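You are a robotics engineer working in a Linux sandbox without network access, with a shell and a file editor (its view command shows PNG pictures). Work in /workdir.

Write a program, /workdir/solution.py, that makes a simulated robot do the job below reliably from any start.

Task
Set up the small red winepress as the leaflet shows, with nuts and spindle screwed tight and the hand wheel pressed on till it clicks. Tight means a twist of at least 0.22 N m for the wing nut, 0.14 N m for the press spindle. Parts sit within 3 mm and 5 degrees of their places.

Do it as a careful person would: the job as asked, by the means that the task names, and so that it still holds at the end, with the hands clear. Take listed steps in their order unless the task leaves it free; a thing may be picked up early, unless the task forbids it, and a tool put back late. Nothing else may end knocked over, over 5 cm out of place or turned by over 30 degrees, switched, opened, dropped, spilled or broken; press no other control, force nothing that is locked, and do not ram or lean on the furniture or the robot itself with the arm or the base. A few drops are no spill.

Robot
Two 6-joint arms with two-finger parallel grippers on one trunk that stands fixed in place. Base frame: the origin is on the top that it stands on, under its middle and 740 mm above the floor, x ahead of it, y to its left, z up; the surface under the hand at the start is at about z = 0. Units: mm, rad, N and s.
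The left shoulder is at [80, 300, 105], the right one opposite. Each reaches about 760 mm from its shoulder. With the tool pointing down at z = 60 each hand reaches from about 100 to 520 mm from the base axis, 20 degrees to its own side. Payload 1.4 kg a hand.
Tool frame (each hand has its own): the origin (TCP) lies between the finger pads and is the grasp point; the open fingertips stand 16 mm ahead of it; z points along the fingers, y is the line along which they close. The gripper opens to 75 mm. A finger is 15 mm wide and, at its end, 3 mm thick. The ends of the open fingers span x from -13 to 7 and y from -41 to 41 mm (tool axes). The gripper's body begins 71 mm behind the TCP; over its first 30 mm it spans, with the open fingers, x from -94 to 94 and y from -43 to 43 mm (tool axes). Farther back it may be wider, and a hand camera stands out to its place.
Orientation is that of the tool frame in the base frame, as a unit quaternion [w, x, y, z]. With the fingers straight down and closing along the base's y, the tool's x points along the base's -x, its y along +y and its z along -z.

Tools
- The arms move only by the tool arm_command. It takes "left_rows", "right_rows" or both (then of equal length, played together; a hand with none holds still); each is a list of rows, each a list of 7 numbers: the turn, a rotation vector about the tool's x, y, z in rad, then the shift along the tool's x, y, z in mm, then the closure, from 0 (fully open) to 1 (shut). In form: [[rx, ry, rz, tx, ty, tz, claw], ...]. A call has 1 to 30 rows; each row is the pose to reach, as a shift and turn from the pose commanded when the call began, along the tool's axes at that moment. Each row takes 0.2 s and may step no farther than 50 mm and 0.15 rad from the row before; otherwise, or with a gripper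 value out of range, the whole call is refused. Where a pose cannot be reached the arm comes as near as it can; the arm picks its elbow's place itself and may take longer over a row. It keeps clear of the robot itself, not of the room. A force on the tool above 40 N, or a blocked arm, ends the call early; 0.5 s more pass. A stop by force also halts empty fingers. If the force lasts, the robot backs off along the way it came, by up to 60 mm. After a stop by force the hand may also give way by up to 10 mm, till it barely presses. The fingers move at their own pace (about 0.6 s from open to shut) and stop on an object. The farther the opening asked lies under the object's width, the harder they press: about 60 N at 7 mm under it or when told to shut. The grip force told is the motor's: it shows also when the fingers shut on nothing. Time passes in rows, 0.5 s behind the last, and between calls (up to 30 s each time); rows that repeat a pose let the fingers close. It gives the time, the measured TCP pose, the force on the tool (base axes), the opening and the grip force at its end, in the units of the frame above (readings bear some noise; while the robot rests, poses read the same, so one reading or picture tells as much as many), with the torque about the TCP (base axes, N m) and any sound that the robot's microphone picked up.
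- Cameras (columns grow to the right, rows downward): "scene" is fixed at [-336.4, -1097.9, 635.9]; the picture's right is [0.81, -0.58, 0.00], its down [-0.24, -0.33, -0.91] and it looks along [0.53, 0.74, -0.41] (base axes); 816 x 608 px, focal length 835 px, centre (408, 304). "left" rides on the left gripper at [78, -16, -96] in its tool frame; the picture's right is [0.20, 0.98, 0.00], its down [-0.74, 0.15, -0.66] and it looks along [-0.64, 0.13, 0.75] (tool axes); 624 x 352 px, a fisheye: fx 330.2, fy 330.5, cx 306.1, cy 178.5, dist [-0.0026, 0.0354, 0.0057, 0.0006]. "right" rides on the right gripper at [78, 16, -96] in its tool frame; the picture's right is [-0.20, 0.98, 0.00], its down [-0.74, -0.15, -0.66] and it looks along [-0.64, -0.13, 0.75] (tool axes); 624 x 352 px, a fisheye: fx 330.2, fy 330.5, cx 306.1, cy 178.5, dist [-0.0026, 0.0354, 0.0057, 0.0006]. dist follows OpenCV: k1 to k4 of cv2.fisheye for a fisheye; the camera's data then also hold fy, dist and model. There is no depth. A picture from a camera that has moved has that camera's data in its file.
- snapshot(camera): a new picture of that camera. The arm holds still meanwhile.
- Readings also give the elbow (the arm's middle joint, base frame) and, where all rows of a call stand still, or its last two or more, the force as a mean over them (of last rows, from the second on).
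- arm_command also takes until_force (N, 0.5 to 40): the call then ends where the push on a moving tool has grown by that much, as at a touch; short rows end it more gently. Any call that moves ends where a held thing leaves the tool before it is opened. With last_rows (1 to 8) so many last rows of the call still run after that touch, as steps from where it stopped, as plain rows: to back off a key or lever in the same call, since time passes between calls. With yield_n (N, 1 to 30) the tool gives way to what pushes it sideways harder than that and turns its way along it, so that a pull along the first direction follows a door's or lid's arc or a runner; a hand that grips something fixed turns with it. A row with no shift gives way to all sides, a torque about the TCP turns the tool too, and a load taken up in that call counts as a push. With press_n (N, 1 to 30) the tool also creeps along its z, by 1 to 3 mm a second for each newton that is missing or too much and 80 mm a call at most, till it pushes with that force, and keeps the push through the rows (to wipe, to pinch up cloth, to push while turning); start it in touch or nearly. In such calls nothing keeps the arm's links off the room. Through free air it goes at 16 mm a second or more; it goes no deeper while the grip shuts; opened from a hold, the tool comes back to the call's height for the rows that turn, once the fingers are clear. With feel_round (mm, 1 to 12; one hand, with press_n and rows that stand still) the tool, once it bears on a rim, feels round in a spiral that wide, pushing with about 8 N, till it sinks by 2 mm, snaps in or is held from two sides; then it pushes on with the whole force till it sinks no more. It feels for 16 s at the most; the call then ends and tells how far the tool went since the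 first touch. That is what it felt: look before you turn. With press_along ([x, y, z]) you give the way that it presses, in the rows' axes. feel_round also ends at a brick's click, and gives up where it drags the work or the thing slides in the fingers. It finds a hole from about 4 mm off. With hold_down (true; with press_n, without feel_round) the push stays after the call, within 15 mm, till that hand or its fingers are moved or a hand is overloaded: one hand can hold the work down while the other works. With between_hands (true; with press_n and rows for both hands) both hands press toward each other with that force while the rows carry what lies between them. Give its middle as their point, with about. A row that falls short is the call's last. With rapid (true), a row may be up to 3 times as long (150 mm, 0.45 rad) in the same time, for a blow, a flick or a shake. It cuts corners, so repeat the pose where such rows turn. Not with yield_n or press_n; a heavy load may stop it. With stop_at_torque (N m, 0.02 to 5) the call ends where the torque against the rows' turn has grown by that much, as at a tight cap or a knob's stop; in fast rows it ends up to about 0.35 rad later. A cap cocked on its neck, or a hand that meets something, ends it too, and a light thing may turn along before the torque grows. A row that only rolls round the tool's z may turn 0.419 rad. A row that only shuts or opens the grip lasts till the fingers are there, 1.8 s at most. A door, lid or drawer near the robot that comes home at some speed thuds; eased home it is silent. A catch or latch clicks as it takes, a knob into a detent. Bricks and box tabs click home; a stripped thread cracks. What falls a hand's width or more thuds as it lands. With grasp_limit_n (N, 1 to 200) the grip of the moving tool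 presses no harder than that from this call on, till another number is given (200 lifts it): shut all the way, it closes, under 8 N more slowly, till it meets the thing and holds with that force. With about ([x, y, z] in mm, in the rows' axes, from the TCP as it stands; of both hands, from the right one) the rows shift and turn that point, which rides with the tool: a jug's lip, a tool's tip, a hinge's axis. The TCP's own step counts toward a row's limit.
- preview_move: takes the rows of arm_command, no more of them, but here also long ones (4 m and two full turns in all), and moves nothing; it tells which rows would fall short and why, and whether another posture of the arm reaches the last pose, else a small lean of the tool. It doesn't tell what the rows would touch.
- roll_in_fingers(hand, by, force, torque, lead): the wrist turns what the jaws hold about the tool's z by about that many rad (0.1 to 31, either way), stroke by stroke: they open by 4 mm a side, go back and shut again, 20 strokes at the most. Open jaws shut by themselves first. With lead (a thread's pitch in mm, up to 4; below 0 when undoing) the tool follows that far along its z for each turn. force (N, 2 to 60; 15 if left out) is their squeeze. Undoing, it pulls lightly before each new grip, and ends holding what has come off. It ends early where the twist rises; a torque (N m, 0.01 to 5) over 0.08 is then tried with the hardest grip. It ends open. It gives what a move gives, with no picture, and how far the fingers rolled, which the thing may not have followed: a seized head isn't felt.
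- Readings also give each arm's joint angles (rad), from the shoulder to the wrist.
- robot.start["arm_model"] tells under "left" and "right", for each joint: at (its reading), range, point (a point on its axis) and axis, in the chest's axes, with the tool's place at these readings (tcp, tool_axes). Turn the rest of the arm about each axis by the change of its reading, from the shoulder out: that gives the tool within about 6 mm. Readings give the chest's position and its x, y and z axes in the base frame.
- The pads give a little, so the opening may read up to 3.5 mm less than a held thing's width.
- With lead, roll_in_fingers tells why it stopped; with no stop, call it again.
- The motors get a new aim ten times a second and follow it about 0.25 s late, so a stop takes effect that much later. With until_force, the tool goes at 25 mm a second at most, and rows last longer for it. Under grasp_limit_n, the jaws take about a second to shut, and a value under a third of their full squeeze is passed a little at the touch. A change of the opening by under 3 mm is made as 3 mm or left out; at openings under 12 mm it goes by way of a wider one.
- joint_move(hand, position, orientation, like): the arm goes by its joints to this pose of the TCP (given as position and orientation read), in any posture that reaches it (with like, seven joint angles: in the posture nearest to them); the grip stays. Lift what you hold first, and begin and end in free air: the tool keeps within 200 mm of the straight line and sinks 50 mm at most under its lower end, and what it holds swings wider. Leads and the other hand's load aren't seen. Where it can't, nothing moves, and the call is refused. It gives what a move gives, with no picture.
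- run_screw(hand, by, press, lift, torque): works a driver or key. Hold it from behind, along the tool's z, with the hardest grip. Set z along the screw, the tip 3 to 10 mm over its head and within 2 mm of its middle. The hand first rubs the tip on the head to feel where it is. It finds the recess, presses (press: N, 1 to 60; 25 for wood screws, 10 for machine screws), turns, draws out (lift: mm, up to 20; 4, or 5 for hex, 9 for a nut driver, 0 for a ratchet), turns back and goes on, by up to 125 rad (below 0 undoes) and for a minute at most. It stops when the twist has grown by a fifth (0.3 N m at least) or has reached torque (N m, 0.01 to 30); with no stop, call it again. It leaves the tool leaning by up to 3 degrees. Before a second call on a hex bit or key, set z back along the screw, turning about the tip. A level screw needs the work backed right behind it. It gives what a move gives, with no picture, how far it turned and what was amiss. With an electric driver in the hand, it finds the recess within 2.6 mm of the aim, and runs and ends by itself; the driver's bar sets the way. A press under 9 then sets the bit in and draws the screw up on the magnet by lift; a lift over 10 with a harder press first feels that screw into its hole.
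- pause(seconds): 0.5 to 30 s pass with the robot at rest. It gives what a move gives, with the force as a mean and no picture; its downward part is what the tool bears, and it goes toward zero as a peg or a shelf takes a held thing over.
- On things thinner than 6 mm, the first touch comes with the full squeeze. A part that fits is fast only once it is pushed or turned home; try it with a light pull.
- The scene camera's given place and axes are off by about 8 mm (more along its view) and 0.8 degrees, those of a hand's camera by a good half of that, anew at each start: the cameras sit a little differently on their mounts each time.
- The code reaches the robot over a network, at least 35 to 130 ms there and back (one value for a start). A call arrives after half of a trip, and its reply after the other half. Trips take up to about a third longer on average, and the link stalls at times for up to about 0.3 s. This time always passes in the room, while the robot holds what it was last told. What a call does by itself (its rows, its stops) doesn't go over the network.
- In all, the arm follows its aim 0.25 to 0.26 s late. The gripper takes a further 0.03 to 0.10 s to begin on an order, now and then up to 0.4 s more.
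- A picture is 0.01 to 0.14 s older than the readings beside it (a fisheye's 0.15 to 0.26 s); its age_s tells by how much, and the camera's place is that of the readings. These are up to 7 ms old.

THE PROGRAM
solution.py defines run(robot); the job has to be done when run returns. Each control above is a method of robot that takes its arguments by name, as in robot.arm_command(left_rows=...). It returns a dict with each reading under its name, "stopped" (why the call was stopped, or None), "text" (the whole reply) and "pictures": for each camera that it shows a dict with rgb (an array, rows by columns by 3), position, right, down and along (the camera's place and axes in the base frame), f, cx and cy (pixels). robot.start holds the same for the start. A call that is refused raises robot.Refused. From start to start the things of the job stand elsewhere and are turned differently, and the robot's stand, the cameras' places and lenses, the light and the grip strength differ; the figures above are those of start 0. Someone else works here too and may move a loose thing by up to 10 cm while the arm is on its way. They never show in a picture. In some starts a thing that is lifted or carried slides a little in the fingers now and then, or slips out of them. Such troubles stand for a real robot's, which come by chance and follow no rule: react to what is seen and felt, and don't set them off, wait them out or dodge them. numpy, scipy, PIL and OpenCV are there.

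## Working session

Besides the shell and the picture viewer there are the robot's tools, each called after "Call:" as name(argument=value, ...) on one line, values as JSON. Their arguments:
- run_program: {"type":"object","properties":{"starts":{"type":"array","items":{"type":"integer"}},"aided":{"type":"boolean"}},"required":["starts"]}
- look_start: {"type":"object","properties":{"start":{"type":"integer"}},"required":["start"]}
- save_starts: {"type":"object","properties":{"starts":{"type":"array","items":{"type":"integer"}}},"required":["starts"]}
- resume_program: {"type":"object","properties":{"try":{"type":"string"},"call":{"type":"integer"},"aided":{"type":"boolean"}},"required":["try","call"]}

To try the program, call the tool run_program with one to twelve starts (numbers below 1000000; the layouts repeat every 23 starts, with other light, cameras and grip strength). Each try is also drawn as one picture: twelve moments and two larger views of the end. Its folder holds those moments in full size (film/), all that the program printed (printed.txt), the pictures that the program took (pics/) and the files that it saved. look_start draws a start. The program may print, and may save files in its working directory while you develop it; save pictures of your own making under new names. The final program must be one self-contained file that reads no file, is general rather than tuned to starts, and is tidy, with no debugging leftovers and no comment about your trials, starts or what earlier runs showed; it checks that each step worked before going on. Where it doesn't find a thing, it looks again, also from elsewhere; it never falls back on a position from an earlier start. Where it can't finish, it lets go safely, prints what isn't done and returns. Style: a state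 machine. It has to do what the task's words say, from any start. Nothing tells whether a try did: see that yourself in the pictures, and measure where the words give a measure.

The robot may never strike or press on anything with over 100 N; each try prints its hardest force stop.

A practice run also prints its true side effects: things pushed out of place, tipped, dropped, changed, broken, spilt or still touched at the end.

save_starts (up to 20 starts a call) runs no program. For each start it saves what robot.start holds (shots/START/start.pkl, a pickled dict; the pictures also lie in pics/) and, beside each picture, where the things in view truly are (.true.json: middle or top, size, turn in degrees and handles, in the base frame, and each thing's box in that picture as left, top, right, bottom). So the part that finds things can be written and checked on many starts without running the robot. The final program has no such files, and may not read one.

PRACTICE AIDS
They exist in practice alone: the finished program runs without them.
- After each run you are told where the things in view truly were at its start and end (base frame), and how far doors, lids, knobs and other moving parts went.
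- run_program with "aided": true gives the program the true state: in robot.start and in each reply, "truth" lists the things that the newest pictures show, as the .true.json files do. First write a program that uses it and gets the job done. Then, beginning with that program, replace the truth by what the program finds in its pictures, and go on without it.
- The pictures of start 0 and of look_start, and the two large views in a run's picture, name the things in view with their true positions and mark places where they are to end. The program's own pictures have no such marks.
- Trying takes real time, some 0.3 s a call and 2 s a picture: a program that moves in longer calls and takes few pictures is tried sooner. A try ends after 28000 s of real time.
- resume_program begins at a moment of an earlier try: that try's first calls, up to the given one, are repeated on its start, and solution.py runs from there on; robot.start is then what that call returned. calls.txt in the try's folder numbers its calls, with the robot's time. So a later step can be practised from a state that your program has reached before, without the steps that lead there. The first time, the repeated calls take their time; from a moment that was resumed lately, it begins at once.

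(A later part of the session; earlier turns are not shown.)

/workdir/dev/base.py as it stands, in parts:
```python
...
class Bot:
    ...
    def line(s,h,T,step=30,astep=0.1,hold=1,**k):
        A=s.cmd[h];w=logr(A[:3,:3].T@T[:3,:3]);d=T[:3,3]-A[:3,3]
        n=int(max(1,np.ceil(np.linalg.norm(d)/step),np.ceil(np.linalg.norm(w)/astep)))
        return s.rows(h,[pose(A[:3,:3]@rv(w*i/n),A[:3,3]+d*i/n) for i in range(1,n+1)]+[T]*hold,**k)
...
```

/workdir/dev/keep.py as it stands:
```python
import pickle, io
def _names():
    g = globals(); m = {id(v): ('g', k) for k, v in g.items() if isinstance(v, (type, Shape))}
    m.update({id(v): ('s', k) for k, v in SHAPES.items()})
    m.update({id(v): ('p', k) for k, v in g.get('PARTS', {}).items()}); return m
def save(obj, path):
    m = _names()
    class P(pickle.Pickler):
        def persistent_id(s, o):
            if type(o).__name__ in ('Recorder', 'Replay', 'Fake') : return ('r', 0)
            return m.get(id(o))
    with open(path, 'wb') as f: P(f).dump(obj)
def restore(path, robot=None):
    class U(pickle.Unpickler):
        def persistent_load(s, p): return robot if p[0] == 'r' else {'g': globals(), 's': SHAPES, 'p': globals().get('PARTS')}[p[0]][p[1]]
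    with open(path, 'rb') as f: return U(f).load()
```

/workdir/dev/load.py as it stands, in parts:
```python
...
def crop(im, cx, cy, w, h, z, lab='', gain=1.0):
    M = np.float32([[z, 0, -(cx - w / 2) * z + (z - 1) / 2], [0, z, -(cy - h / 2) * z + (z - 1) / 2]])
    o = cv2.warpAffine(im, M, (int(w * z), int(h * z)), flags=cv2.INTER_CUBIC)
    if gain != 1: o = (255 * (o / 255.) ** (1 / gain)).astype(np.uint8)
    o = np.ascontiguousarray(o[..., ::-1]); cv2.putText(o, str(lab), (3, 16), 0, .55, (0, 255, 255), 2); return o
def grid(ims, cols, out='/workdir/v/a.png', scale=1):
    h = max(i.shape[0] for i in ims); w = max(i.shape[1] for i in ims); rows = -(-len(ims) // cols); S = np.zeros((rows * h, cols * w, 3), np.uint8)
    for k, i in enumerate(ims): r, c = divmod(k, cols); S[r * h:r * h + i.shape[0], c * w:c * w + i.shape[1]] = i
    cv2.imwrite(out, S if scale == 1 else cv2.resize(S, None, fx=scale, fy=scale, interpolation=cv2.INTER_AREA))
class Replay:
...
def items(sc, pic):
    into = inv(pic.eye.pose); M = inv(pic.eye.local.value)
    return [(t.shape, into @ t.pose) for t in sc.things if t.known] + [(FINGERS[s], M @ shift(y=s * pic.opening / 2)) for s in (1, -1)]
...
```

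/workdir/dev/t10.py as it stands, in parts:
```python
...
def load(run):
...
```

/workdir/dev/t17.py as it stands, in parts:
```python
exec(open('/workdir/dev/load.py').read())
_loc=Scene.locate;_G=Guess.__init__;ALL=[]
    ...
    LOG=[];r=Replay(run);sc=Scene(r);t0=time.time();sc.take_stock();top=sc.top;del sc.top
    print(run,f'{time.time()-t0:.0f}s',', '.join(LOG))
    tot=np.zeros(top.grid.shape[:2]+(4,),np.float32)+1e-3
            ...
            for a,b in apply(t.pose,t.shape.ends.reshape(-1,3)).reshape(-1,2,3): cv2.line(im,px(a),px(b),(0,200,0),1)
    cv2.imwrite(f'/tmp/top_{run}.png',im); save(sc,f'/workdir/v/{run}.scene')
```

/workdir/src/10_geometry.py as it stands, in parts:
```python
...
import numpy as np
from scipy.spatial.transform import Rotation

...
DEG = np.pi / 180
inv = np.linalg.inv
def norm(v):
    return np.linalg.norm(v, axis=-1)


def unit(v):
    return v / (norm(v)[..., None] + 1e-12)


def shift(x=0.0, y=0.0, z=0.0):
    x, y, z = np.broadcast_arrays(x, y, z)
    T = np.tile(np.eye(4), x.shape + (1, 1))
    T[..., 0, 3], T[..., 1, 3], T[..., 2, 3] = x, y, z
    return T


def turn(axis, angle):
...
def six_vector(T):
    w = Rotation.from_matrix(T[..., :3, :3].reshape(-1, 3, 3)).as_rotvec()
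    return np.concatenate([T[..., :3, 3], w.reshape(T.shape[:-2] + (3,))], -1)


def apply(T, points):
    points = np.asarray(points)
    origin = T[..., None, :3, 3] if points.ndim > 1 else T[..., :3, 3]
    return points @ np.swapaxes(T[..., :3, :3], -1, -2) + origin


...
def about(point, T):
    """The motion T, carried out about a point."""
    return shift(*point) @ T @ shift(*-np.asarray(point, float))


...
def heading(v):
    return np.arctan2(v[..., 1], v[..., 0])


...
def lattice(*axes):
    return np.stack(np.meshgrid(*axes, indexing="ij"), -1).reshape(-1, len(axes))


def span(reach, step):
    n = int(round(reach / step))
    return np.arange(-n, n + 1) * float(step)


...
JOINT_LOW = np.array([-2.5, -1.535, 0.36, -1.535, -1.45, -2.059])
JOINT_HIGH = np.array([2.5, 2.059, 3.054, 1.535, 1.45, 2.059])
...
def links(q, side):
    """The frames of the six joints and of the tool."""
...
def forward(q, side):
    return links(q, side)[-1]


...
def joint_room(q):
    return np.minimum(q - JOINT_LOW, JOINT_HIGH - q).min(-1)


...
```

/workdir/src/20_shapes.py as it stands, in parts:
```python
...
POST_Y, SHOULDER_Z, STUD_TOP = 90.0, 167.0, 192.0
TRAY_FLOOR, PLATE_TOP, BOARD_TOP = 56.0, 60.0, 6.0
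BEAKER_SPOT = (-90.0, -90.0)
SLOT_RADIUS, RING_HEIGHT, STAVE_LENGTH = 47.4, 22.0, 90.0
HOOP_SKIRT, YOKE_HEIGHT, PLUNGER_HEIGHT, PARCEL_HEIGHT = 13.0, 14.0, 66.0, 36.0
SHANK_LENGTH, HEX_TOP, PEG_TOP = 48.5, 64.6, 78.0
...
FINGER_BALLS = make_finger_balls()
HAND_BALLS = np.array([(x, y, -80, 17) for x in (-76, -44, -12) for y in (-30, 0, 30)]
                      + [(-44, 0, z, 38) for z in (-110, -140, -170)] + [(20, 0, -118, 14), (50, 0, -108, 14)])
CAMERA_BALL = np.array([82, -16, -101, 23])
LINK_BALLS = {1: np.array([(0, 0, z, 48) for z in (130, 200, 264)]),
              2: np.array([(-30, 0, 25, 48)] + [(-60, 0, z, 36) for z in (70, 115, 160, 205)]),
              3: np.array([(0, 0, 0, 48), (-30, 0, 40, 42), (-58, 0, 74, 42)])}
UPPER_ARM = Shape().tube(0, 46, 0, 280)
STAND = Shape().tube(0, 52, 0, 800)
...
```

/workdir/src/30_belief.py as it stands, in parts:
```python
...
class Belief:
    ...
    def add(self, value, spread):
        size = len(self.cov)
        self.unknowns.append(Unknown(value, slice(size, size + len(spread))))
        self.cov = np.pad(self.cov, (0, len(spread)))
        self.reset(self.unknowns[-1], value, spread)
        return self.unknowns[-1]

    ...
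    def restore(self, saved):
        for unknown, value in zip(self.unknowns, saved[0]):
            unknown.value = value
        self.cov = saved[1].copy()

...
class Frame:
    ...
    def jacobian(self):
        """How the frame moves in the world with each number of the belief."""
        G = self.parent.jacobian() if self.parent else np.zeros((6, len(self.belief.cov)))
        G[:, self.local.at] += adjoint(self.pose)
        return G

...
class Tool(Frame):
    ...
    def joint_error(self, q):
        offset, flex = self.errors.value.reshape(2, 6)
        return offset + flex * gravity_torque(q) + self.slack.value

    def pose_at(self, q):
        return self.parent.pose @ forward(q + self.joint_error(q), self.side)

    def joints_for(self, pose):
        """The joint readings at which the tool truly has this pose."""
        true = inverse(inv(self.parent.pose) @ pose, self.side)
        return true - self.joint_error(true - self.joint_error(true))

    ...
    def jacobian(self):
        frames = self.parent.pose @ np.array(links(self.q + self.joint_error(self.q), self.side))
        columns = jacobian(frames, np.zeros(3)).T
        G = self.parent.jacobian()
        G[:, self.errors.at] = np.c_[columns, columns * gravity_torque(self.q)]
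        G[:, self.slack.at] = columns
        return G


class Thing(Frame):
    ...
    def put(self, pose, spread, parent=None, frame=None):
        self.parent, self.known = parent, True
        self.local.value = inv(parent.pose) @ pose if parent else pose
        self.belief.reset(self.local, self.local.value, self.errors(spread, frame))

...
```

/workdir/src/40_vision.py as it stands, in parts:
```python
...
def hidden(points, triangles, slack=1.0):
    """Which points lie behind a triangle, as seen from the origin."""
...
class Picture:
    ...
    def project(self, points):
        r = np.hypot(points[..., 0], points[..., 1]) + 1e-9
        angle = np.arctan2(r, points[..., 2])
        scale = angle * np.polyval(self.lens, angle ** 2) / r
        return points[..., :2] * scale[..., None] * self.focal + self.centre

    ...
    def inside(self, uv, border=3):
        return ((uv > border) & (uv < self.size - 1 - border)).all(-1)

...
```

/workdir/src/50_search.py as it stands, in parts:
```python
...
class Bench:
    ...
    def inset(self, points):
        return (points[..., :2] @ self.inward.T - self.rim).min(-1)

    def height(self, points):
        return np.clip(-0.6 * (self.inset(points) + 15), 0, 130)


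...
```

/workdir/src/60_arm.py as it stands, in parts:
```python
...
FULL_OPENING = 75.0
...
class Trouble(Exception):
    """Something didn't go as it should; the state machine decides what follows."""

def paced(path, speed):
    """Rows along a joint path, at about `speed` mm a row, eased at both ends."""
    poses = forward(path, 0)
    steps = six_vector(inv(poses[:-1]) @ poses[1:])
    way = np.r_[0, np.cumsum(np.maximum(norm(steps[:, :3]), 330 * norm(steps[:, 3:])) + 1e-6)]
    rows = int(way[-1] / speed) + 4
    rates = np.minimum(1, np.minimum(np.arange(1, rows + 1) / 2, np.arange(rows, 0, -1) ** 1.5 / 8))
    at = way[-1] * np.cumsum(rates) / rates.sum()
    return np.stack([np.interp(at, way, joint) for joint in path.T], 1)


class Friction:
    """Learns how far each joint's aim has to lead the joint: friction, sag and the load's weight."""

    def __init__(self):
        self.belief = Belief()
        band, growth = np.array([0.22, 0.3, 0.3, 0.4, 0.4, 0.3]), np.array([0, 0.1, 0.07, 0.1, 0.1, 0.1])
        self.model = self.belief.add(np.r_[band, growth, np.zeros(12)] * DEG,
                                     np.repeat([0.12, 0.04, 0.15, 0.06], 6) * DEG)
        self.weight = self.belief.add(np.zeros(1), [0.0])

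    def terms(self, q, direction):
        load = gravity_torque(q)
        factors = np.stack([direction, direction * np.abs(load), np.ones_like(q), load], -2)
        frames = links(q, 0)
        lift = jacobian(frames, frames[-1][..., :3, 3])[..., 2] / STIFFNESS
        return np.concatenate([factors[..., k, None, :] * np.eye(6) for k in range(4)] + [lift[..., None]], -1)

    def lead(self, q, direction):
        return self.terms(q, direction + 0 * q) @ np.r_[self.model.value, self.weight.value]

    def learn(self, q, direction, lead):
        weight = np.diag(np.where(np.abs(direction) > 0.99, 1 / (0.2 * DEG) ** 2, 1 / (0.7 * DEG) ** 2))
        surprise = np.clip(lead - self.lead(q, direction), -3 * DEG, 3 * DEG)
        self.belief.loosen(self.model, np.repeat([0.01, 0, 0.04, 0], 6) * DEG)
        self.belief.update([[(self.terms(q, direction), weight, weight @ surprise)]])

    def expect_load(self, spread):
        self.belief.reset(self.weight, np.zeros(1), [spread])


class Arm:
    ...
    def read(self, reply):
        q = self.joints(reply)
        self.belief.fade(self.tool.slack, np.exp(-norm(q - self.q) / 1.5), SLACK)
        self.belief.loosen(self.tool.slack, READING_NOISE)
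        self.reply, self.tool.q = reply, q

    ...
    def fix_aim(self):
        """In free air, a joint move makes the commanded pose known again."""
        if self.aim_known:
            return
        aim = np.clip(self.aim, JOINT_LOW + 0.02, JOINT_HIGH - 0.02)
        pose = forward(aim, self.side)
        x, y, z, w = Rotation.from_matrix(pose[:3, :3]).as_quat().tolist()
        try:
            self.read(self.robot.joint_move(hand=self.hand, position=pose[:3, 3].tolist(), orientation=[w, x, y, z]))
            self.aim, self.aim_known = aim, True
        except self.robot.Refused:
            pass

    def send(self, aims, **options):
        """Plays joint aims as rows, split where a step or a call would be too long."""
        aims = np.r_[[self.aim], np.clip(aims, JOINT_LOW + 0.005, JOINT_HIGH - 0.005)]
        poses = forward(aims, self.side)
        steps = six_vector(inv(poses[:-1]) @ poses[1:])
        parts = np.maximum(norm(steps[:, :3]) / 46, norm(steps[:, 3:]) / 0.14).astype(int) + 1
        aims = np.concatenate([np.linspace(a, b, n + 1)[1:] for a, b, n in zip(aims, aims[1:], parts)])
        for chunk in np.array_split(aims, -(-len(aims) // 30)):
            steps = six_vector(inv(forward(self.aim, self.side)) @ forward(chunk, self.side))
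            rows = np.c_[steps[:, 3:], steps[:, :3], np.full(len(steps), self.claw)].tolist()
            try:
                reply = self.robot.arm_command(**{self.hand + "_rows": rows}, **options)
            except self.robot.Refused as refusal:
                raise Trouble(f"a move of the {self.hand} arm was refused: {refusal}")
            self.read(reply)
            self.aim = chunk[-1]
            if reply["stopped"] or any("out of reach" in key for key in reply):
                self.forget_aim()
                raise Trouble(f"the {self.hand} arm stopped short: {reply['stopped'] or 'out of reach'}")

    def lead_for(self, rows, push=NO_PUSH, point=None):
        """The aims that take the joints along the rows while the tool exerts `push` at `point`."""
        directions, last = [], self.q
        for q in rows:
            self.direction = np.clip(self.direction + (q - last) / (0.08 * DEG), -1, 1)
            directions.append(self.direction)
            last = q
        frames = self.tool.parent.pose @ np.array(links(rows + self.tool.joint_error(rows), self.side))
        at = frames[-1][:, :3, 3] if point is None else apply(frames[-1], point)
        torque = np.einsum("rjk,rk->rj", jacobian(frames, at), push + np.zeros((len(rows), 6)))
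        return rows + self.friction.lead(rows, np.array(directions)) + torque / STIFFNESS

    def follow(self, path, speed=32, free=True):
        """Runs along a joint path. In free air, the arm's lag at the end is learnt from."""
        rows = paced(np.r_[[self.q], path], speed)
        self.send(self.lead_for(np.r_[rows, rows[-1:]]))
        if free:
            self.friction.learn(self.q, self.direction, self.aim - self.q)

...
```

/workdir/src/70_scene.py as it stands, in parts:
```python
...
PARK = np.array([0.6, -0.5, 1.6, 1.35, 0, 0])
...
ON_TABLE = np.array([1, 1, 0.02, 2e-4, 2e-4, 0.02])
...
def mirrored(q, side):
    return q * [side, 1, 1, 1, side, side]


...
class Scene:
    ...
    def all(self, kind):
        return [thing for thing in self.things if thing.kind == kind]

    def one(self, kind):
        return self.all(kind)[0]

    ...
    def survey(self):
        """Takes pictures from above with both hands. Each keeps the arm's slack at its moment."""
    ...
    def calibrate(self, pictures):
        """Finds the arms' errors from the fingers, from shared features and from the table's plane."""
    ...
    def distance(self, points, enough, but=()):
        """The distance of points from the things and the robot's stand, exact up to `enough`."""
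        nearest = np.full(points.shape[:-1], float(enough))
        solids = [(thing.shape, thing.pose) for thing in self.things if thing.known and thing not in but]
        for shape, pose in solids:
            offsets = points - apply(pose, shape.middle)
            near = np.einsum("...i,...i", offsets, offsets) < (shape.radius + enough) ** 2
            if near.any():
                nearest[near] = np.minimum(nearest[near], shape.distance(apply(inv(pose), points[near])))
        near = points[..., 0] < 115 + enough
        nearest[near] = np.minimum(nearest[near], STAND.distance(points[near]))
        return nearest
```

View /workdir/v/a.png

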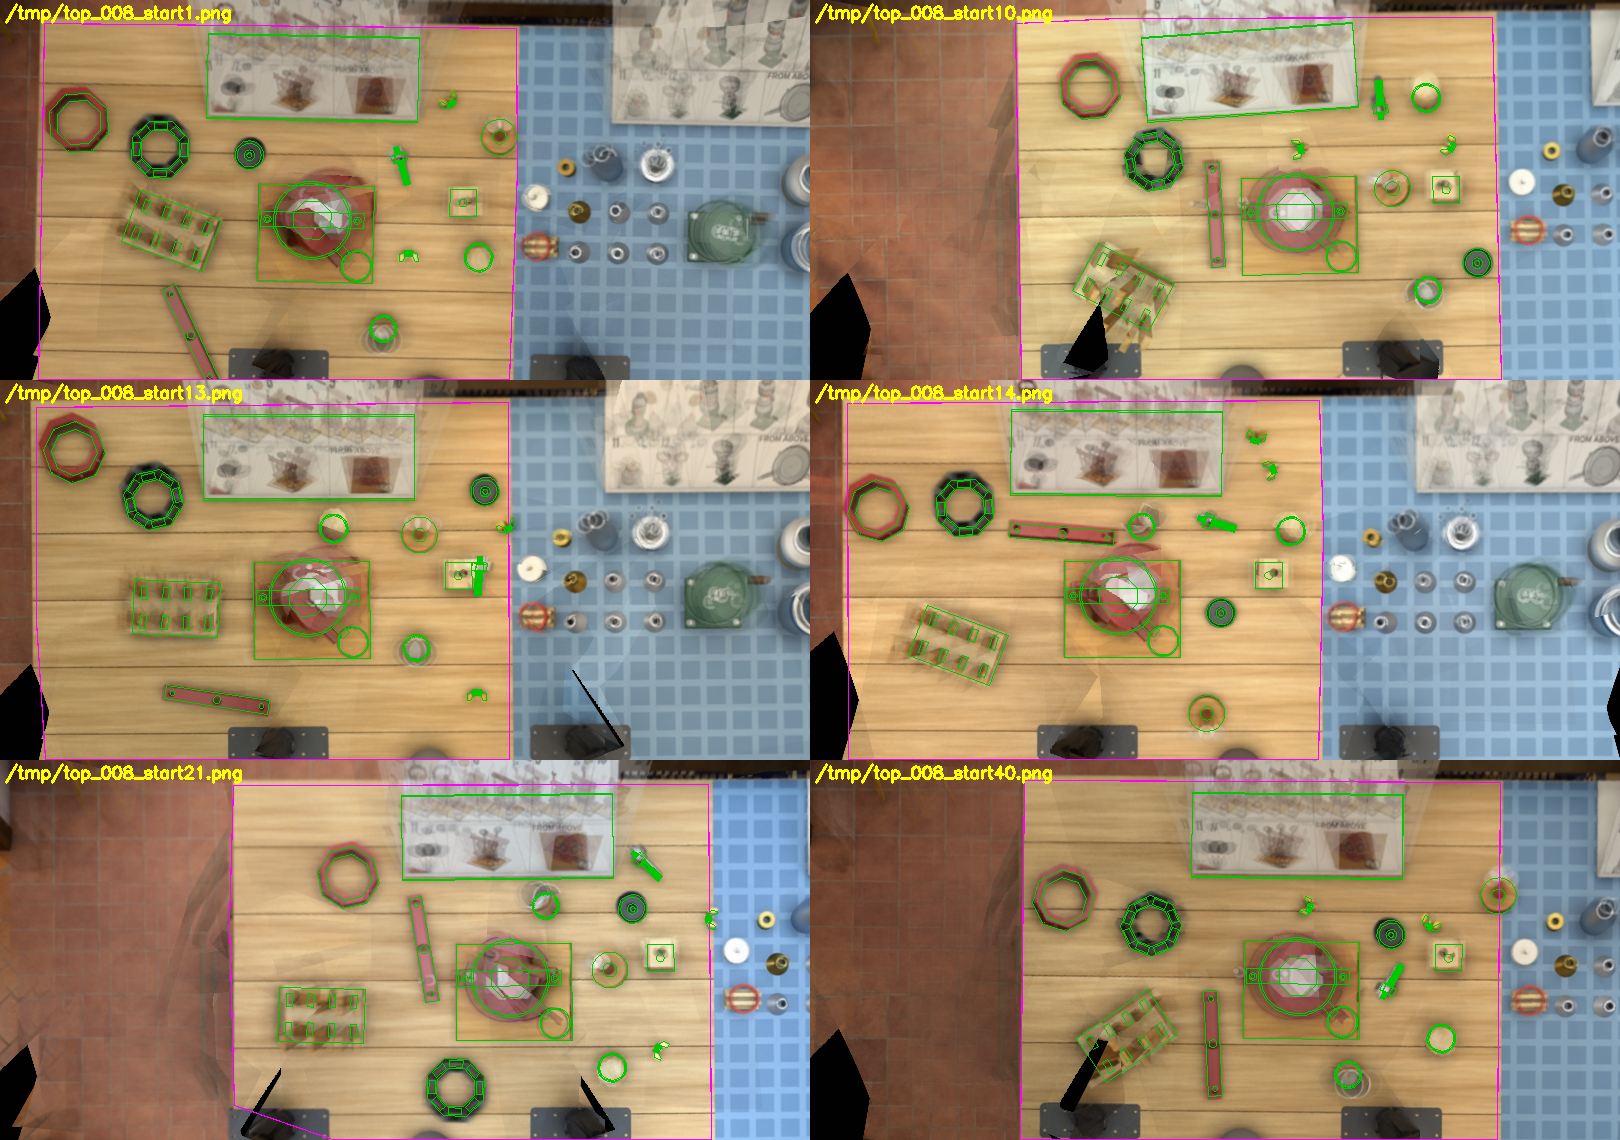

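```bash
cd /workdir; python3 - <<'EOF'
def sub(f,a,b,n=1):
    s=open(f).read(); assert s.count(a)>=1,(f,a); open(f,'w').write(s.replace(a,b,n))
f='src/70_scene.py'
sub(f,'''        near = points[..., 0] < 115 + enough
        nearest[near] = np.minimum(nearest[near], STAND.distance(points[near]))
''','')
sub(f,"from the things and the robot's stand, exact","from the things, exact")
f='src/60_arm.py'
s=open(f).read()
i=s.index('def paced');j=s.index('class Friction')
s=s[:i]+'''def paced(path, speeds):
    """Rows along a joint path, at about the given mm a row for each leg, eased at both ends."""
    poses = forward(path, 0)
    steps = six_vector(inv(poses[:-1]) @ poses[1:])
    times = np.r_[0, np.cumsum(np.maximum(norm(steps[:, :3]), 330 * norm(steps[:, 3:])) / speeds + 1e-6)]
    rows = int(times[-1]) + 4
    rates = np.minimum(1, np.minimum(np.arange(1, rows + 1) / 2, np.arange(rows, 0, -1) ** 1.5 / 8))
    at = times[-1] * np.cumsum(rates) / rates.sum()
    return np.stack([np.interp(at, times, joint) for joint in path.T], 1)


def within_limits(q, margin):
    return np.clip(q, JOINT_LOW + margin, JOINT_HIGH - margin)


'''+s[j:]
s=s.replace('np.clip(self.aim, JOINT_LOW + 0.02, JOINT_HIGH - 0.02)','within_limits(self.aim, 0.02)').replace('np.clip(aims, JOINT_LOW + 0.005, JOINT_HIGH - 0.005)','within_limits(aims, 0.005)')
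open(f,'w').write(s)
EOF
cat > src/75_paths.py <<'EOF'
# ---------------------------------------------------------------------------
# Paths that keep clear of the table, the things and the robot itself
# ---------------------------------------------------------------------------

WIDE = 28.0
HIGH = np.array([0, -0.35, 1.25, 1.3, 0, 0])
SMALL_SHIFTS = shift(*(9 * unit(lattice((-1, 0, 1), (-1, 0, 1), (0, 1))[np.arange(18) != 8] * 1.0)).T)
SMALL_TURNS = np.concatenate([shift(z=3) @ turn(axis, [-0.08, 0.08]) for axis in range(3)])


def hand_balls(side, opening):
    finger = FINGER_BALLS + [0, opening / 2, 0, 0]
    return np.r_[finger, finger * [1, -1, 1, 1], HAND_BALLS, [CAMERA_BALL * [1, side, 1, 1]]]


def joint_line(a, b):
    return np.linspace(a, b, int(np.abs((b - a) * [2, 2, 2, 1, 1, 0.6]).max() / 0.08) + 2)[1:]


class Pilot:
    """Moves one arm through the scene."""

    def __init__(self, scene, arm):
        self.scene, self.arm = scene, arm
        self.other = next(other for other in scene.arms if other is not arm)
        self.random = np.random.default_rng(0)

    def room(self, q, opening, but=(), grasping=False):
        """The least free space round the arm, and what it carries, in each posture."""
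        arm, scene = self.arm, self.scene
        hand = hand_balls(arm.side, opening)
        if arm.held and not grasping:
            hand = np.r_[hand, np.c_[apply(arm.held.local.value, arm.held.shape.skin), np.zeros(150)]]
        frames = arm.tool.frames(q)
        groups = [(6, hand), (3, LINK_BALLS[3]), (2, LINK_BALLS[2]), (1, LINK_BALLS[1])]
        points = np.concatenate([apply(frames[link], balls[:, :3]) for link, balls in groups], 1)
        radii = np.concatenate([balls[:, 3] for _, balls in groups])
        above = points[..., 2] - radii
        if grasping:
            above[:, radii < 1] *= 6
        free = np.minimum(above - scene.bench.height(points), scene.distance(points, 80, (*but, arm.held)) - radii)
        coarse = np.flatnonzero((radii[:-3] > 5) | (np.arange(len(radii) - 3) % 5 == 0))
        robot = STAND.distance(points[:, coarse])
        robot[:, :-5] = np.minimum(robot[:, :-5], UPPER_ARM.distance(apply(inv(frames[1]), points[:, coarse[:-5]])))
        if not grasping:
            robot = np.minimum(robot, self.room_from_other(points[:, coarse]))
        return np.minimum(free.min(1), (robot - radii[coarse]).min(1)).clip(None, WIDE)

    def room_from_other(self, points):
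        frames = self.other.tool.frames(self.other.q)
        groups = [*LINK_BALLS.items(), (6, np.array([(0, 0, -20, 60), (-44, 0, -90, 75), (70, 0, -100, 40)]))]
        centres = np.concatenate([apply(frames[link], balls[:, :3]) for link, balls in groups])
        return (norm(points[..., None, :] - centres) - np.concatenate([balls[:, 3] for _, balls in groups])).min(-1)

    def way_out(self, q):
        """Small steps that lead from a posture up and away into wide free space."""
        tool, opening = self.arm.tool, self.arm.opening
        path, room = [q], self.room(q[None], opening)[0]
        while room < WIDE and len(path) < 25:
            pose = tool.pose_at(path[-1])
            moves = np.r_[SMALL_SHIFTS, about(pose[:3, 3], SMALL_TURNS)]
            options = within_limits(tool.joints_for(moves @ pose), 0.03)
            rooms = self.room(options, opening)
            rises = tool.pose_at(options)[:, 2, 3] - pose[2, 3]
            best = np.argmax(rooms + 0.25 * rises - 3 * norm(options - path[-1]))
            path.append(options[best])
            room = rooms[best]
        return np.array(path)

    def bridge(self, start, goal):
        """The shortest free path over random raised postures; legs are checked as they are needed."""
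        opening = self.arm.opening
        needed = min(WIDE - 6, self.room(np.array([start, goal]), opening).min() - 2)
        for scatter in (0.1, 0.25, 0.4):
            nodes = start + self.random.uniform(-0.1, 1.1, (80, 1)) * (goal - start)
            nodes[:, 1:4] += self.random.uniform(0, 1.1, (80, 1)) * (HIGH - nodes)[:, 1:4]
            nodes = within_limits(nodes + self.random.normal(0, scatter, nodes.shape), 0.05)
            nodes = np.r_[[start, goal], nodes[self.room(nodes, opening) >= WIDE]]
            lengths = norm((nodes[:, None] - nodes) * [2, 2, 2, 1, 1, 0.6]) + 0.2
            free = set()
            for _ in range(80):
                _, before = dijkstra(lengths, indices=1, return_predecessors=True)
                stops = [0]
                while before[stops[-1]] >= 0:
                    stops.append(before[stops[-1]])
                legs = list(zip(stops, stops[1:]))
                for i, j in [leg for leg in legs if leg not in free]:
                    if self.room(joint_line(nodes[i], nodes[j]), opening).min() < needed:
                        lengths[i, j] = lengths[j, i] = 0
                        break
                    free.add((i, j))
                else:
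                    if legs:
                        return np.concatenate([joint_line(nodes[i], nodes[j]) for i, j in legs])
                    break
        raise Trouble(f"the {self.arm.hand} arm finds no free path")

    def run(self, path):
        self.arm.follow(path, np.clip(1.3 * self.room(path, self.arm.opening), 8, 36))

    def travel(self, goal):
        """Goes to a posture, by the shortest way if that is no tighter than its ends."""
        arm = self.arm
        goal = within_limits(goal, 0.02)
        path = joint_line(arm.q, goal)
        rooms = self.room(np.r_[[arm.q], path], arm.opening)
        if rooms.min() < min(rooms[0], rooms[-1]) - 1 or (rooms < WIDE - 6).sum() > 5:
            out, back = self.way_out(arm.q), self.way_out(goal)[::-1]
            path = np.r_[out[1:], self.bridge(out[-1], back[0]), back[1:]]
        self.run(path)

    def park(self):
        if np.abs(self.arm.q - mirrored(PARK, self.arm.side)).max() > 0.1:
            self.travel(mirrored(PARK, self.arm.side))
EOF
cat > src/80_plans.py <<'EOF'
# ---------------------------------------------------------------------------
# How each part is held and where it goes
# ---------------------------------------------------------------------------

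def spins(count):
    return turn(2, np.arange(count) * 2 * np.pi / count)


def descent(*heights):
    return shift(z=np.array(heights, float))


def screwing(hover, start):
    return np.r_[descent(hover), shift(z=start) @ turn(2, np.array([0, -40, -80, -120]) * DEG)]


class Hold:
    """A pinch at a point of a part, closing along `azimuth`, with the tool pitched about that line."""

    def __init__(self, point, azimuth, width, depth, pitch, fit_to_seat):
        self.pinch = shift(*point) @ turn(2, (azimuth - 90) * DEG) @ turn(1, np.pi - pitch)
        self.pose, self.width, self.pitch = self.pinch @ shift(z=-depth), width, pitch
        self.opening, self.fit_to_seat = min(FULL_OPENING, width + 15), fit_to_seat


class Part:
    """`seats` lie in the frame of `base`; `entry` leads from above a seat into it.

    The part looks the same after each of the `twins` and fits its seat after each of the `turns`.
    """

    def __init__(self, base, seats, entry, twins, pinches, turns=None, spare=(), force=200, lift=16):
        self.base, self.seats, self.entry, self.force, self.lift = base, seats, entry, force, lift
        self.twins, self.turns = twins, twins if turns is None else turns
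        self.holds = [Hold(*pinch, pitch, pinch in pinches) for pinch in (*pinches, *spare)
                      for pitch in np.r_[span(70, 5), 180 + span(70, 5)[:len(spare) and None]] * DEG]


ROUND = spins(24)
FLIPPED = about((0, 0, STAVE_LENGTH / 2), turn(0, np.pi))
PARTS = {
    "beaker": Part("press", [shift(*BEAKER_SPOT, BOARD_TOP)], shift([-13, -13, 0], [-13, -13, 0], [9, 1, 0]),
                   ROUND, [((0, 0, 28), 0, 53, 10)], force=20),
    "ring": Part("press", [shift(z=TRAY_FLOOR)], descent(14, 0), spins(8),
                 [((47.3, 0, 15), azimuth, 18.6, 10) for azimuth in (0, 180)]),
    "parcel": Part("press", [shift(z=PLATE_TOP)], descent(24, 0), ROUND, [((0, 0, 23), 0, 58, 10)], force=5),
    "stave": Part("ring", spins(8) @ shift(x=SLOT_RADIUS), descent(28, 0), np.r_[spins(2), FLIPPED @ spins(2)],
                  [((0, 0, 78), 0, 12, 8), ((0, 0, 78), 90, 26, 11)], turns=spins(2), lift=28),
    "hoop": Part("ring", [shift(z=STAVE_LENGTH - HOOP_SKIRT)], descent(19, 7), spins(8),
                 [((50.4, 0, 14.5), azimuth, 15, 11) for azimuth in (0, 180)]),
    "plunger": Part("press", [shift(z=PLATE_TOP + PARCEL_HEIGHT)], descent(60, 30, 0), ROUND, [((0, 0, 57), 0, 27.4, 10)]),
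    "yoke": Part("press", [shift(z=SHOULDER_Z) @ turn(2, np.pi / 2)], descent(31, 0), spins(2),
                 [((x, 0, 9), 90, 27.8, 11) for x in (0, -30, 30)]),
    "nut": Part("press", shift(y=np.array([-POST_Y, POST_Y]), z=SHOULDER_Z + YOKE_HEIGHT), screwing(17, 11), spins(2),
                [((0, 0, 15), 0, 36.8, 12)], turns=ROUND, spare=[((0, 0, 5.6), 0, 16.6, 12)]),
    "spindle": Part("yoke", [shift(z=-5)], screwing(25, 19), spins(2), [((0, 0, 56.5), 0, 30, 10)], turns=ROUND,
                    spare=[((0, 0, 8), 0, 13.8, 13), ((0, 0, 28), 0, 13.8, 12)]),
    "wheel": Part("spindle", [shift(z=HEX_TOP)], descent(19, 8), ROUND, [((0, 0, 8), 0, 57.4, 12)]),
}


class Plan:
    """Which arm takes which thing by which hold, and where to: a seat, or a spot on the table."""

    def __init__(self, cost, pilot, thing, twin, hold):
        self.cost, self.pilot, self.thing, self.twin, self.hold = cost, pilot, thing, twin, hold
        self.seat = self.spot = None


class Planner:
    def __init__(self, scene, pilots):
        self.scene, self.pilots = scene, pilots
        self.random = np.random.default_rng(0)

    def strain(self, pilot, poses, opening, thing):
        """How awkward each row of tool poses is; infinite where one is out of reach or collides."""
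        q = pilot.arm.tool.joints_for(poses)
        slack, cost = joint_room(q).min(-1), np.full(poses.shape[:-3], np.inf)
        reached = slack > 0.03
        if reached.any():
            room = pilot.room(q[reached].reshape(-1, 6), opening, [thing], True).reshape(reached.sum(), -1).min(1)
            cost[reached] = np.where(room > 0.5, 0.1 / slack[reached] + 6 / (room.clip(0) + 1), np.inf)
        return cost

    def holds(self, pilot, thing, to_seat):
        """The holds in which the hand touches the part with its pads alone."""
        holds = [hold for hold in PARTS[thing.kind].holds if hold.fit_to_seat or not to_seat]
        for hold in holds:
            balls = hand_balls(pilot.arm.side, hold.opening)
            if (thing.shape.distance(apply(hold.pose, balls[:, :3])) - balls[:, 3]).min() > 2:
                yield hold

    def seatings(self, pilot, thing, grasp, width, seat):
        """The strain of putting a part into a seat, for each of the turns in which it fits."""
        part = PARTS[thing.kind]
        poses = self.scene.one(part.base).pose @ seat @ part.entry @ part.turns[:, None] @ grasp
        return self.strain(pilot, poses, width + 8, thing)

    def pickings(self, pilot, thing, pose, hold):
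        """The strain of taking a part that lies at `pose`, for each of its twins."""
        part = PARTS[thing.kind]
        poses = descent(0, part.lift) @ pose @ part.twins[:, None] @ hold.pose
        level = np.abs(poses[:, 0, 2, 1]) < 0.1
        pitch = np.arccos(-poses[:, 0, 2, 2].clip(-1, 1))
        cost = np.full(len(poses), np.inf)
        usable = level & (pitch < 71 * DEG)
        if usable.any():
            cost[usable] = self.strain(pilot, poses[usable], hold.opening, thing) + 1.5 * pitch[usable] ** 2
        return cost

    def endings(self, thing, seat):
        """The arms and holds with which a part can be put into the seat, with their strain."""
        endings = [(pilot, hold, self.seatings(pilot, thing, hold.pose, hold.width, seat).min())
                   for pilot in self.pilots for hold in self.holds(pilot, thing, True)]
        return [ending for ending in endings if np.isfinite(ending[2])]

    def best_pick(self, thing, pose, endings):
        plans = [Plan(np.inf, None, thing, None, None)]
        for pilot, hold, strain in endings:
            costs = self.pickings(pilot, thing, pose, hold)
            plans.append(Plan(strain + costs.min(), pilot, thing, PARTS[thing.kind].twins[costs.argmin()], hold))
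        return min(plans, key=lambda plan: plan.cost)

    def free_spots(self, thing, count):
        """Poses to which the thing could be moved on the table, the roomiest first."""
        middle = thing.middle * [1, 1, 0]
        places = self.random.uniform((130, -600, 0), (520, 700, 0), (800, 3))
        poses = shift(*places.T) @ turn(2, self.random.uniform(-np.pi, np.pi, 800)) @ shift(*-middle) @ thing.pose
        skin = apply(poses, thing.shape.skin[::5])
        room = np.minimum(self.scene.distance(skin, 45, [thing]), STAND.distance(skin))
        room = np.minimum(room, self.scene.bench.inset(skin)).min(1)
        return poses[room > 22][np.argsort(-room[room > 22], kind="stable")][:count]

    def detour(self, thing, endings):
        """The best way to lay a thing down elsewhere, from where it can go to its seat."""
        starts = []
        for pilot in self.pilots:
            for hold in self.holds(pilot, thing, False):
                costs = self.pickings(pilot, thing, thing.pose, hold)
                starts += [Plan(cost, pilot, thing, twin, hold) for cost, twin in zip(costs, PARTS[thing.kind].twins)]
        starts = sorted((plan for plan in starts if np.isfinite(plan.cost)), key=lambda plan: plan.cost)
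        starts = [starts[k] for k in np.unique(np.geomspace(1, len(starts), 12).astype(int) - 1)] if starts else []
        best, least = None, np.inf
        endings = sorted(endings, key=lambda ending: ending[2])[:12]
        for spot in self.free_spots(thing, 90) if starts else ():
            onward = self.best_pick(thing, spot, endings).cost
            for plan in starts:
                if onward + plan.cost < least:
                    poses = descent(0, 20) @ spot @ plan.twin @ plan.hold.pose
                    cost = onward + plan.cost + self.strain(plan.pilot, poses[None], plan.hold.opening, thing)[0]
                    if cost < least:
                        best, least, plan.spot = plan, cost, spot @ plan.twin
        return best, least

    def plan(self, things, seat):
        """The next carry that takes one of the things to the seat or nearer to it; None if there is none."""
        endings = self.endings(things[0], seat)
        plan = min((self.best_pick(thing, thing.pose, endings) for thing in things), key=lambda plan: plan.cost)
        if plan.cost > 7:
            for thing in things:
                detour, cost = self.detour(thing, endings)
                if cost + 2 < plan.cost:
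                    return detour
        plan.seat = seat
        return plan if np.isfinite(plan.cost) else None
EOF
python3 - <<'EOF'
def sub(f,a,b,n=1):
    s=open(f).read(); assert s.count(a)>=1,(f,a); open(f,'w').write(s.replace(a,b,n))
sub('/workdir/src/10_geometry.py','from scipy.spatial','from scipy.sparse.csgraph import dijkstra\nfrom scipy.spatial')
f='/workdir/src/30_belief.py'
sub(f,'''    def pose_at(self, q):''','''    def frames(self, q):
        return self.parent.pose @ np.array(links(q + self.joint_error(q), self.side))

    def pose_at(self, q):''')
sub(f,'''        frames = self.parent.pose @ np.array(links(self.q + self.joint_error(self.q), self.side))
        columns = jacobian(frames, np.zeros(3)).T''','''        columns = jacobian(self.frames(self.q), np.zeros(3)).T''')
sub('/workdir/src/60_arm.py','self.tool.parent.pose @ np.array(links(rows + self.tool.joint_error(rows), self.side))','self.tool.frames(rows)')
sub('/workdir/src/80_plans.py','''                      for pitch in np.r_[span(70, 5), 180 + span(70, 5)[:len(spare) and None]] * DEG]''','''                      for pitch in span(70 if pinch in pinches else 130, 5) * DEG]''')
EOF
cat > dev/t18.py <<'EOF'
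exec(open('/workdir/dev/load.py').read())
for run in sys.argv[1:]:
    sc=restore(f'/workdir/v/{run}.scene');pil=[Pilot(sc,a) for a in sc.arms];pl=Planner(sc,pil);out=[];t0=time.time()
    for kind,part in PARTS.items():
        for seat in part.seats:
            for it in range(3):
                things=[t for t in sc.all(kind) if not t.seated];t1=time.time()
                p=pl.plan(things,seat)
                if p is None: out.append(f'{kind[:4]} NONE(end {len(pl.endings(things[0],seat))})');t=things[0];break
                t=p.thing;out.append(f'{kind[:4]} {p.pilot.arm.hand[0]}{p.hold.pitch/DEG:.0f}{"w" if p.hold.width==26 else ""} {p.cost:.1f}'+('' if p.seat is not None else '>>')+(f' ({time.time()-t1:.0f}s)' if time.time()-t1>3 else ''))
                if p.seat is not None: break
                t.put(p.spot,ON_TABLE)
            b=sc.one(part.base);t.put(b.pose@seat,ON_TABLE,b);t.seated=True
    print(run,f'{time.time()-t0:.0f}s',sc.press.pose[:2,3],', '.join(out))
EOF
export OMP_NUM_THREADS=1 OPENBLAS_NUM_THREADS=1
python3 dev/t18.py 008_start1 008_start10 008_start13 & python3 dev/t18.py 008_start14 008_start21 008_start40; wait
```

```text
008_start14 9s [348.28 243.25] beak l10 1.0, ring l20 1.6, parc l30 3.1, stav l20w 1.1, stav l25 1.7, stav l30 1.8, stav l25 1.9, stav l15 2.5, stav l15 1.7, stav l20 2.1, stav l20 2.2, hoop l40 3.0, plun l25 1.3, yoke NONE(end 7), nut NONE(end 6), nut NONE(end 3), spin NONE(end 0), whee l30 1.9
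008_start21 10s [ 342.76 -160.5 ] beak r-15 1.1, ring r20 1.5, parc r5 2.5, stav r25w 1.2, stav l35 1.8, stav l45 2.3, stav l45w 4.3, stav l35 2.5, stav l40 2.9, stav r40w 4.8, stav l5 0.5>>, stav r20 1.5, hoop l35 2.8, plun r25 1.2, yoke r30 2.4, nut r55 4.6, nut NONE(end 6), spin NONE(end 0), whee r30 1.9
008_start40 11s [ 346.49 -115.77] beak r10 1.1, ring l20 1.6, parc r10 2.4, stav r30w 1.5, stav l35 1.8, stav r30 1.9, stav r40 2.0, stav r40 2.1, stav l35 2.6, stav r55w 4.6, stav l15 0.6>>, stav r20 1.5, hoop l30 2.7, plun r25 1.2, yoke r30 2.0, nut NONE(end 9), nut NONE(end 10), spin NONE(end 5), whee r30 1.9
008_start1 10s [339.68 235.25] beak l0 0.8, ring l15 1.5, parc l20 2.4, stav l20w 1.1, stav l25 1.6, stav l30 1.8, stav l25 1.8, stav l10 2.3, stav l15 1.6, stav l25 2.0, stav l20 1.9, hoop l40 3.0, plun l45 1.9, yoke NONE(end 9), nut r70 1.7, nut NONE(end 5), spin NONE(end 0), whee l30 1.9
008_start10 10s [ 355.48 -111.31] beak r10 1.1, ring l20 1.5, parc r25 2.4, stav r25w 1.3, stav l30 2.0, stav r50 3.4, stav l40w 5.0, stav r45w 4.0, stav r45w 4.1, stav r40w 4.8, stav l5w 1.0>>, stav r20 1.6, hoop l30 2.6, plun r30 1.3, yoke l40 2.3, nut r70 5.3, nut NONE(end 8), spin NONE(end 5), whee r30 2.0
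008_start13 11s [345.47 243.9 ] beak l-5 0.9, ring l20 1.6, parc l10 2.5, stav l20w 1.2, stav l25 1.7, stav l30 1.7, stav l25 1.7, stav l10 2.1, stav l15 1.4, stav l25 1.9, stav l20 1.8, hoop NONE(end 44), plun l25 1.3, yoke NONE(end 7), nut l-70 0.8>>, nut l50 2.7, nut NONE(end 4), spin NONE(end 0), whee l45 2.9
```

```bash
cd /workdir; cat > dev/t19.py <<'EOF'
exec(open('/workdir/dev/load.py').read())
for run in sys.argv[1:]:
    sc=restore(f'/workdir/v/{run}.scene');pil=[Pilot(sc,a) for a in sc.arms];pl=Planner(sc,pil);print(run,sc.press.pose[:2,3])
    for kind,part in PARTS.items():
        for seat in part.seats:
            t=[t for t in sc.all(kind) if not t.seated][0]
            if kind in('yoke','nut','spindle'):
                print(' ',kind,t.middle[:2],'yaw',f'{heading(t.pose[:,0])/DEG:.0f}','END',' '.join(f'{p.arm.hand[0]}{h.pitch/DEG:.0f}:{c:.1f}' for p,h,c in pl.endings(t,seat)),'\n     PICK',' '.join(f'{p.arm.hand[0]}{h.pitch/DEG:.0f}:{c:.1f}' for p in pil for h in pl.holds(p,t,True) for c in [pl.pickings(p,t,t.pose,h).min()] if c<99)[:200])
            b=sc.one(part.base);t.put(b.pose@seat,ON_TABLE,b);t.seated=True
EOF
python3 dev/t19.py 008_start1 008_start40
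```

```text
008_start1 [339.68 235.25]
  yoke [110.12 477.87] yaw 25 END r55:1.4 r60:0.9 r65:0.9 r70:0.8 r50:1.0 r55:0.5 r60:0.5 r65:0.5 r70:0.5 
     PICK l-40:2.4 l-35:2.0 l-30:1.2 l-25:1.0 l-20:0.8 l-15:0.7 l-10:0.5 l-5:0.5 l0:0.4 l5:0.4 l10:0.5 l15:0.7 l20:0.8 l25:1.0 l30:1.3 l35:1.6 l40:1.9 l-35:1.4 l-30:1.1 l-25:0.9 l-20:0.8 l-15:0.6 l-10:0.5 l-5:0
  nut [268.01  42.47] yaw -89 END l30:2.4 l35:1.5 l40:1.2 l45:1.0 l50:1.1 l55:4.0 r65:0.7 r70:0.7 
     PICK l-70:0.7 l-65:0.9 l-60:1.1 l-55:1.4 l-50:1.7 l-45:2.0 l50:1.9 l55:1.5 l60:1.5 l65:1.5 l70:1.7 r-70:0.7 r-65:0.9 r-60:1.1 r-55:1.4 r-50:1.7 r-45:2.0 r50:1.8 r55:1.4 r60:1.2 r65:1.1 r70:1.1
  nut [576.01 -39.06] yaw 129 END l35:2.9 l40:2.3 l45:2.1 l50:2.2 l55:2.8 
     PICK 
  spindle [447.95  56.63] yaw 111 END  
     PICK 
008_start40 [ 346.49 -115.77]
  yoke [212.48  53.88] yaw 3 END l40:1.3 l45:1.0 l50:0.9 l55:0.9 l60:0.9 l65:0.9 l70:0.8 l35:2.4 l40:0.6 l45:0.5 l50:0.5 l55:0.4 l60:0.5 l65:0.5 l70:0.5 r-40:1.3 r-35:1.2 r-30:1.2 r-25:1.4 r-20:1.6 r-15:2.9 r25:1.9 r30:1.4 r35:1.2 r40:1.1 r45:1.1 r50:1.0 r55:1.0 r60:1.0 r65:1.0 r70:1.1 r-30:2.4 r-25:3.4 r25:2.1 r30:1.3 r35:1.0 r40:0.9 r45:0.8 r50:0.7 r55:0.7 r60:0.7 r65:0.7 r70:0.8 r-70:1.0 r-65:0.9 r-60:0.8 r-55:0.8 r-50:0.9 r-45:0.9 r-40:0.9 r-35:0.9 r-30:1.1 r-25:1.3 r-20:1.9 r25:1.3 r30:0.9 r35:1.0 r40:2.6 
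     PICK l-40:4.6 l-35:2.0 l-30:1.5 l-25:1.2 l-20:1.0 l-15:1.1 l-10:1.2 l-5:1.1 l0:0.5 l5:0.5 l10:0.5 l15:0.6 l20:0.8 l25:0.9 l30:1.2 l35:1.4 l40:1.7 l45:2.0 l-35:1.5 l-30:1.4 l-25:1.4 l-20:1.6 l-15:1.2 l-10:0
  nut [ 450.48 -382.18] yaw 59 END r25:3.4 r30:2.0 r35:1.5 r40:1.3 r45:1.2 r50:1.2 r55:1.2 r60:1.3 r65:1.9 
     PICK 
  nut [ 485.18 -133.85] yaw 158 END l50:1.9 l55:1.0 l60:0.8 l65:0.6 l70:0.7 r35:2.8 r40:1.2 r45:0.9 r50:0.8 r55:2.7 
     PICK 
  spindle [ 336.48 -304.1 ] yaw -116 END r50:1.9 r55:1.4 r60:1.2 r65:1.2 r70:1.6 
     PICK 
```

```bash
cd /workdir; python3 - <<'EOF'
import json,glob
seen=set()
for f in sorted(glob.glob('shots/*/pics/*.true.json')):
    for t in json.load(open(f))['things']:
        if 'spindle' in t['name'] or 'nut' in t['name']:
            k=(t['name'],tuple(t['size']),t['tilt'],tuple(t['foot_top_z']),t['centre'][2])
            if k not in seen: seen.add(k);print(f[:9],t)
EOF
python3 - <<'EOF'
exec(open('/workdir/dev/load.py').read())
ims=[]
for run in ('008_start1','008_start13','008_start21','008_start40'):
    sc=restore(f'/workdir/v/{run}.scene');r=Replay(run);s2=Scene(r);pics=s2.survey();s2.calibrate(pics);t=sc.one('spindle');V=[]
    for p in pics:
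        P=apply(inv(p.eye.pose),t.middle[None]);uv=p.project(P)
        if p.inside(uv,25)[0] and not hidden(P,p.gripper)[0]: V.append((norm(P)[0],uv[0],p))
    V.sort(key=lambda v:v[0])
    for d,uv,p in V[:4]: ims.append(crop(p.rgb,*uv,90,70,4,f'{d:.0f}',1.2))
grid(ims,4)
EOF
```

```text
shots/0/p {'name': 'wing nut', 'centre': [575.0, -464.0, 9.0], 'size': [38.0, 17.0, 22.0], 'yaw': 2.0, 'tilt': 90, 'foot_top_z': [0.0, 17.0]}
shots/11/ {'name': 'press spindle', 'centre': [468.0, -447.0, 12.0], 'size': [30.0, 26.0, 78.0], 'yaw': 143.0, 'tilt': 83, 'foot_top_z': [-6.0, 29.0]}
```

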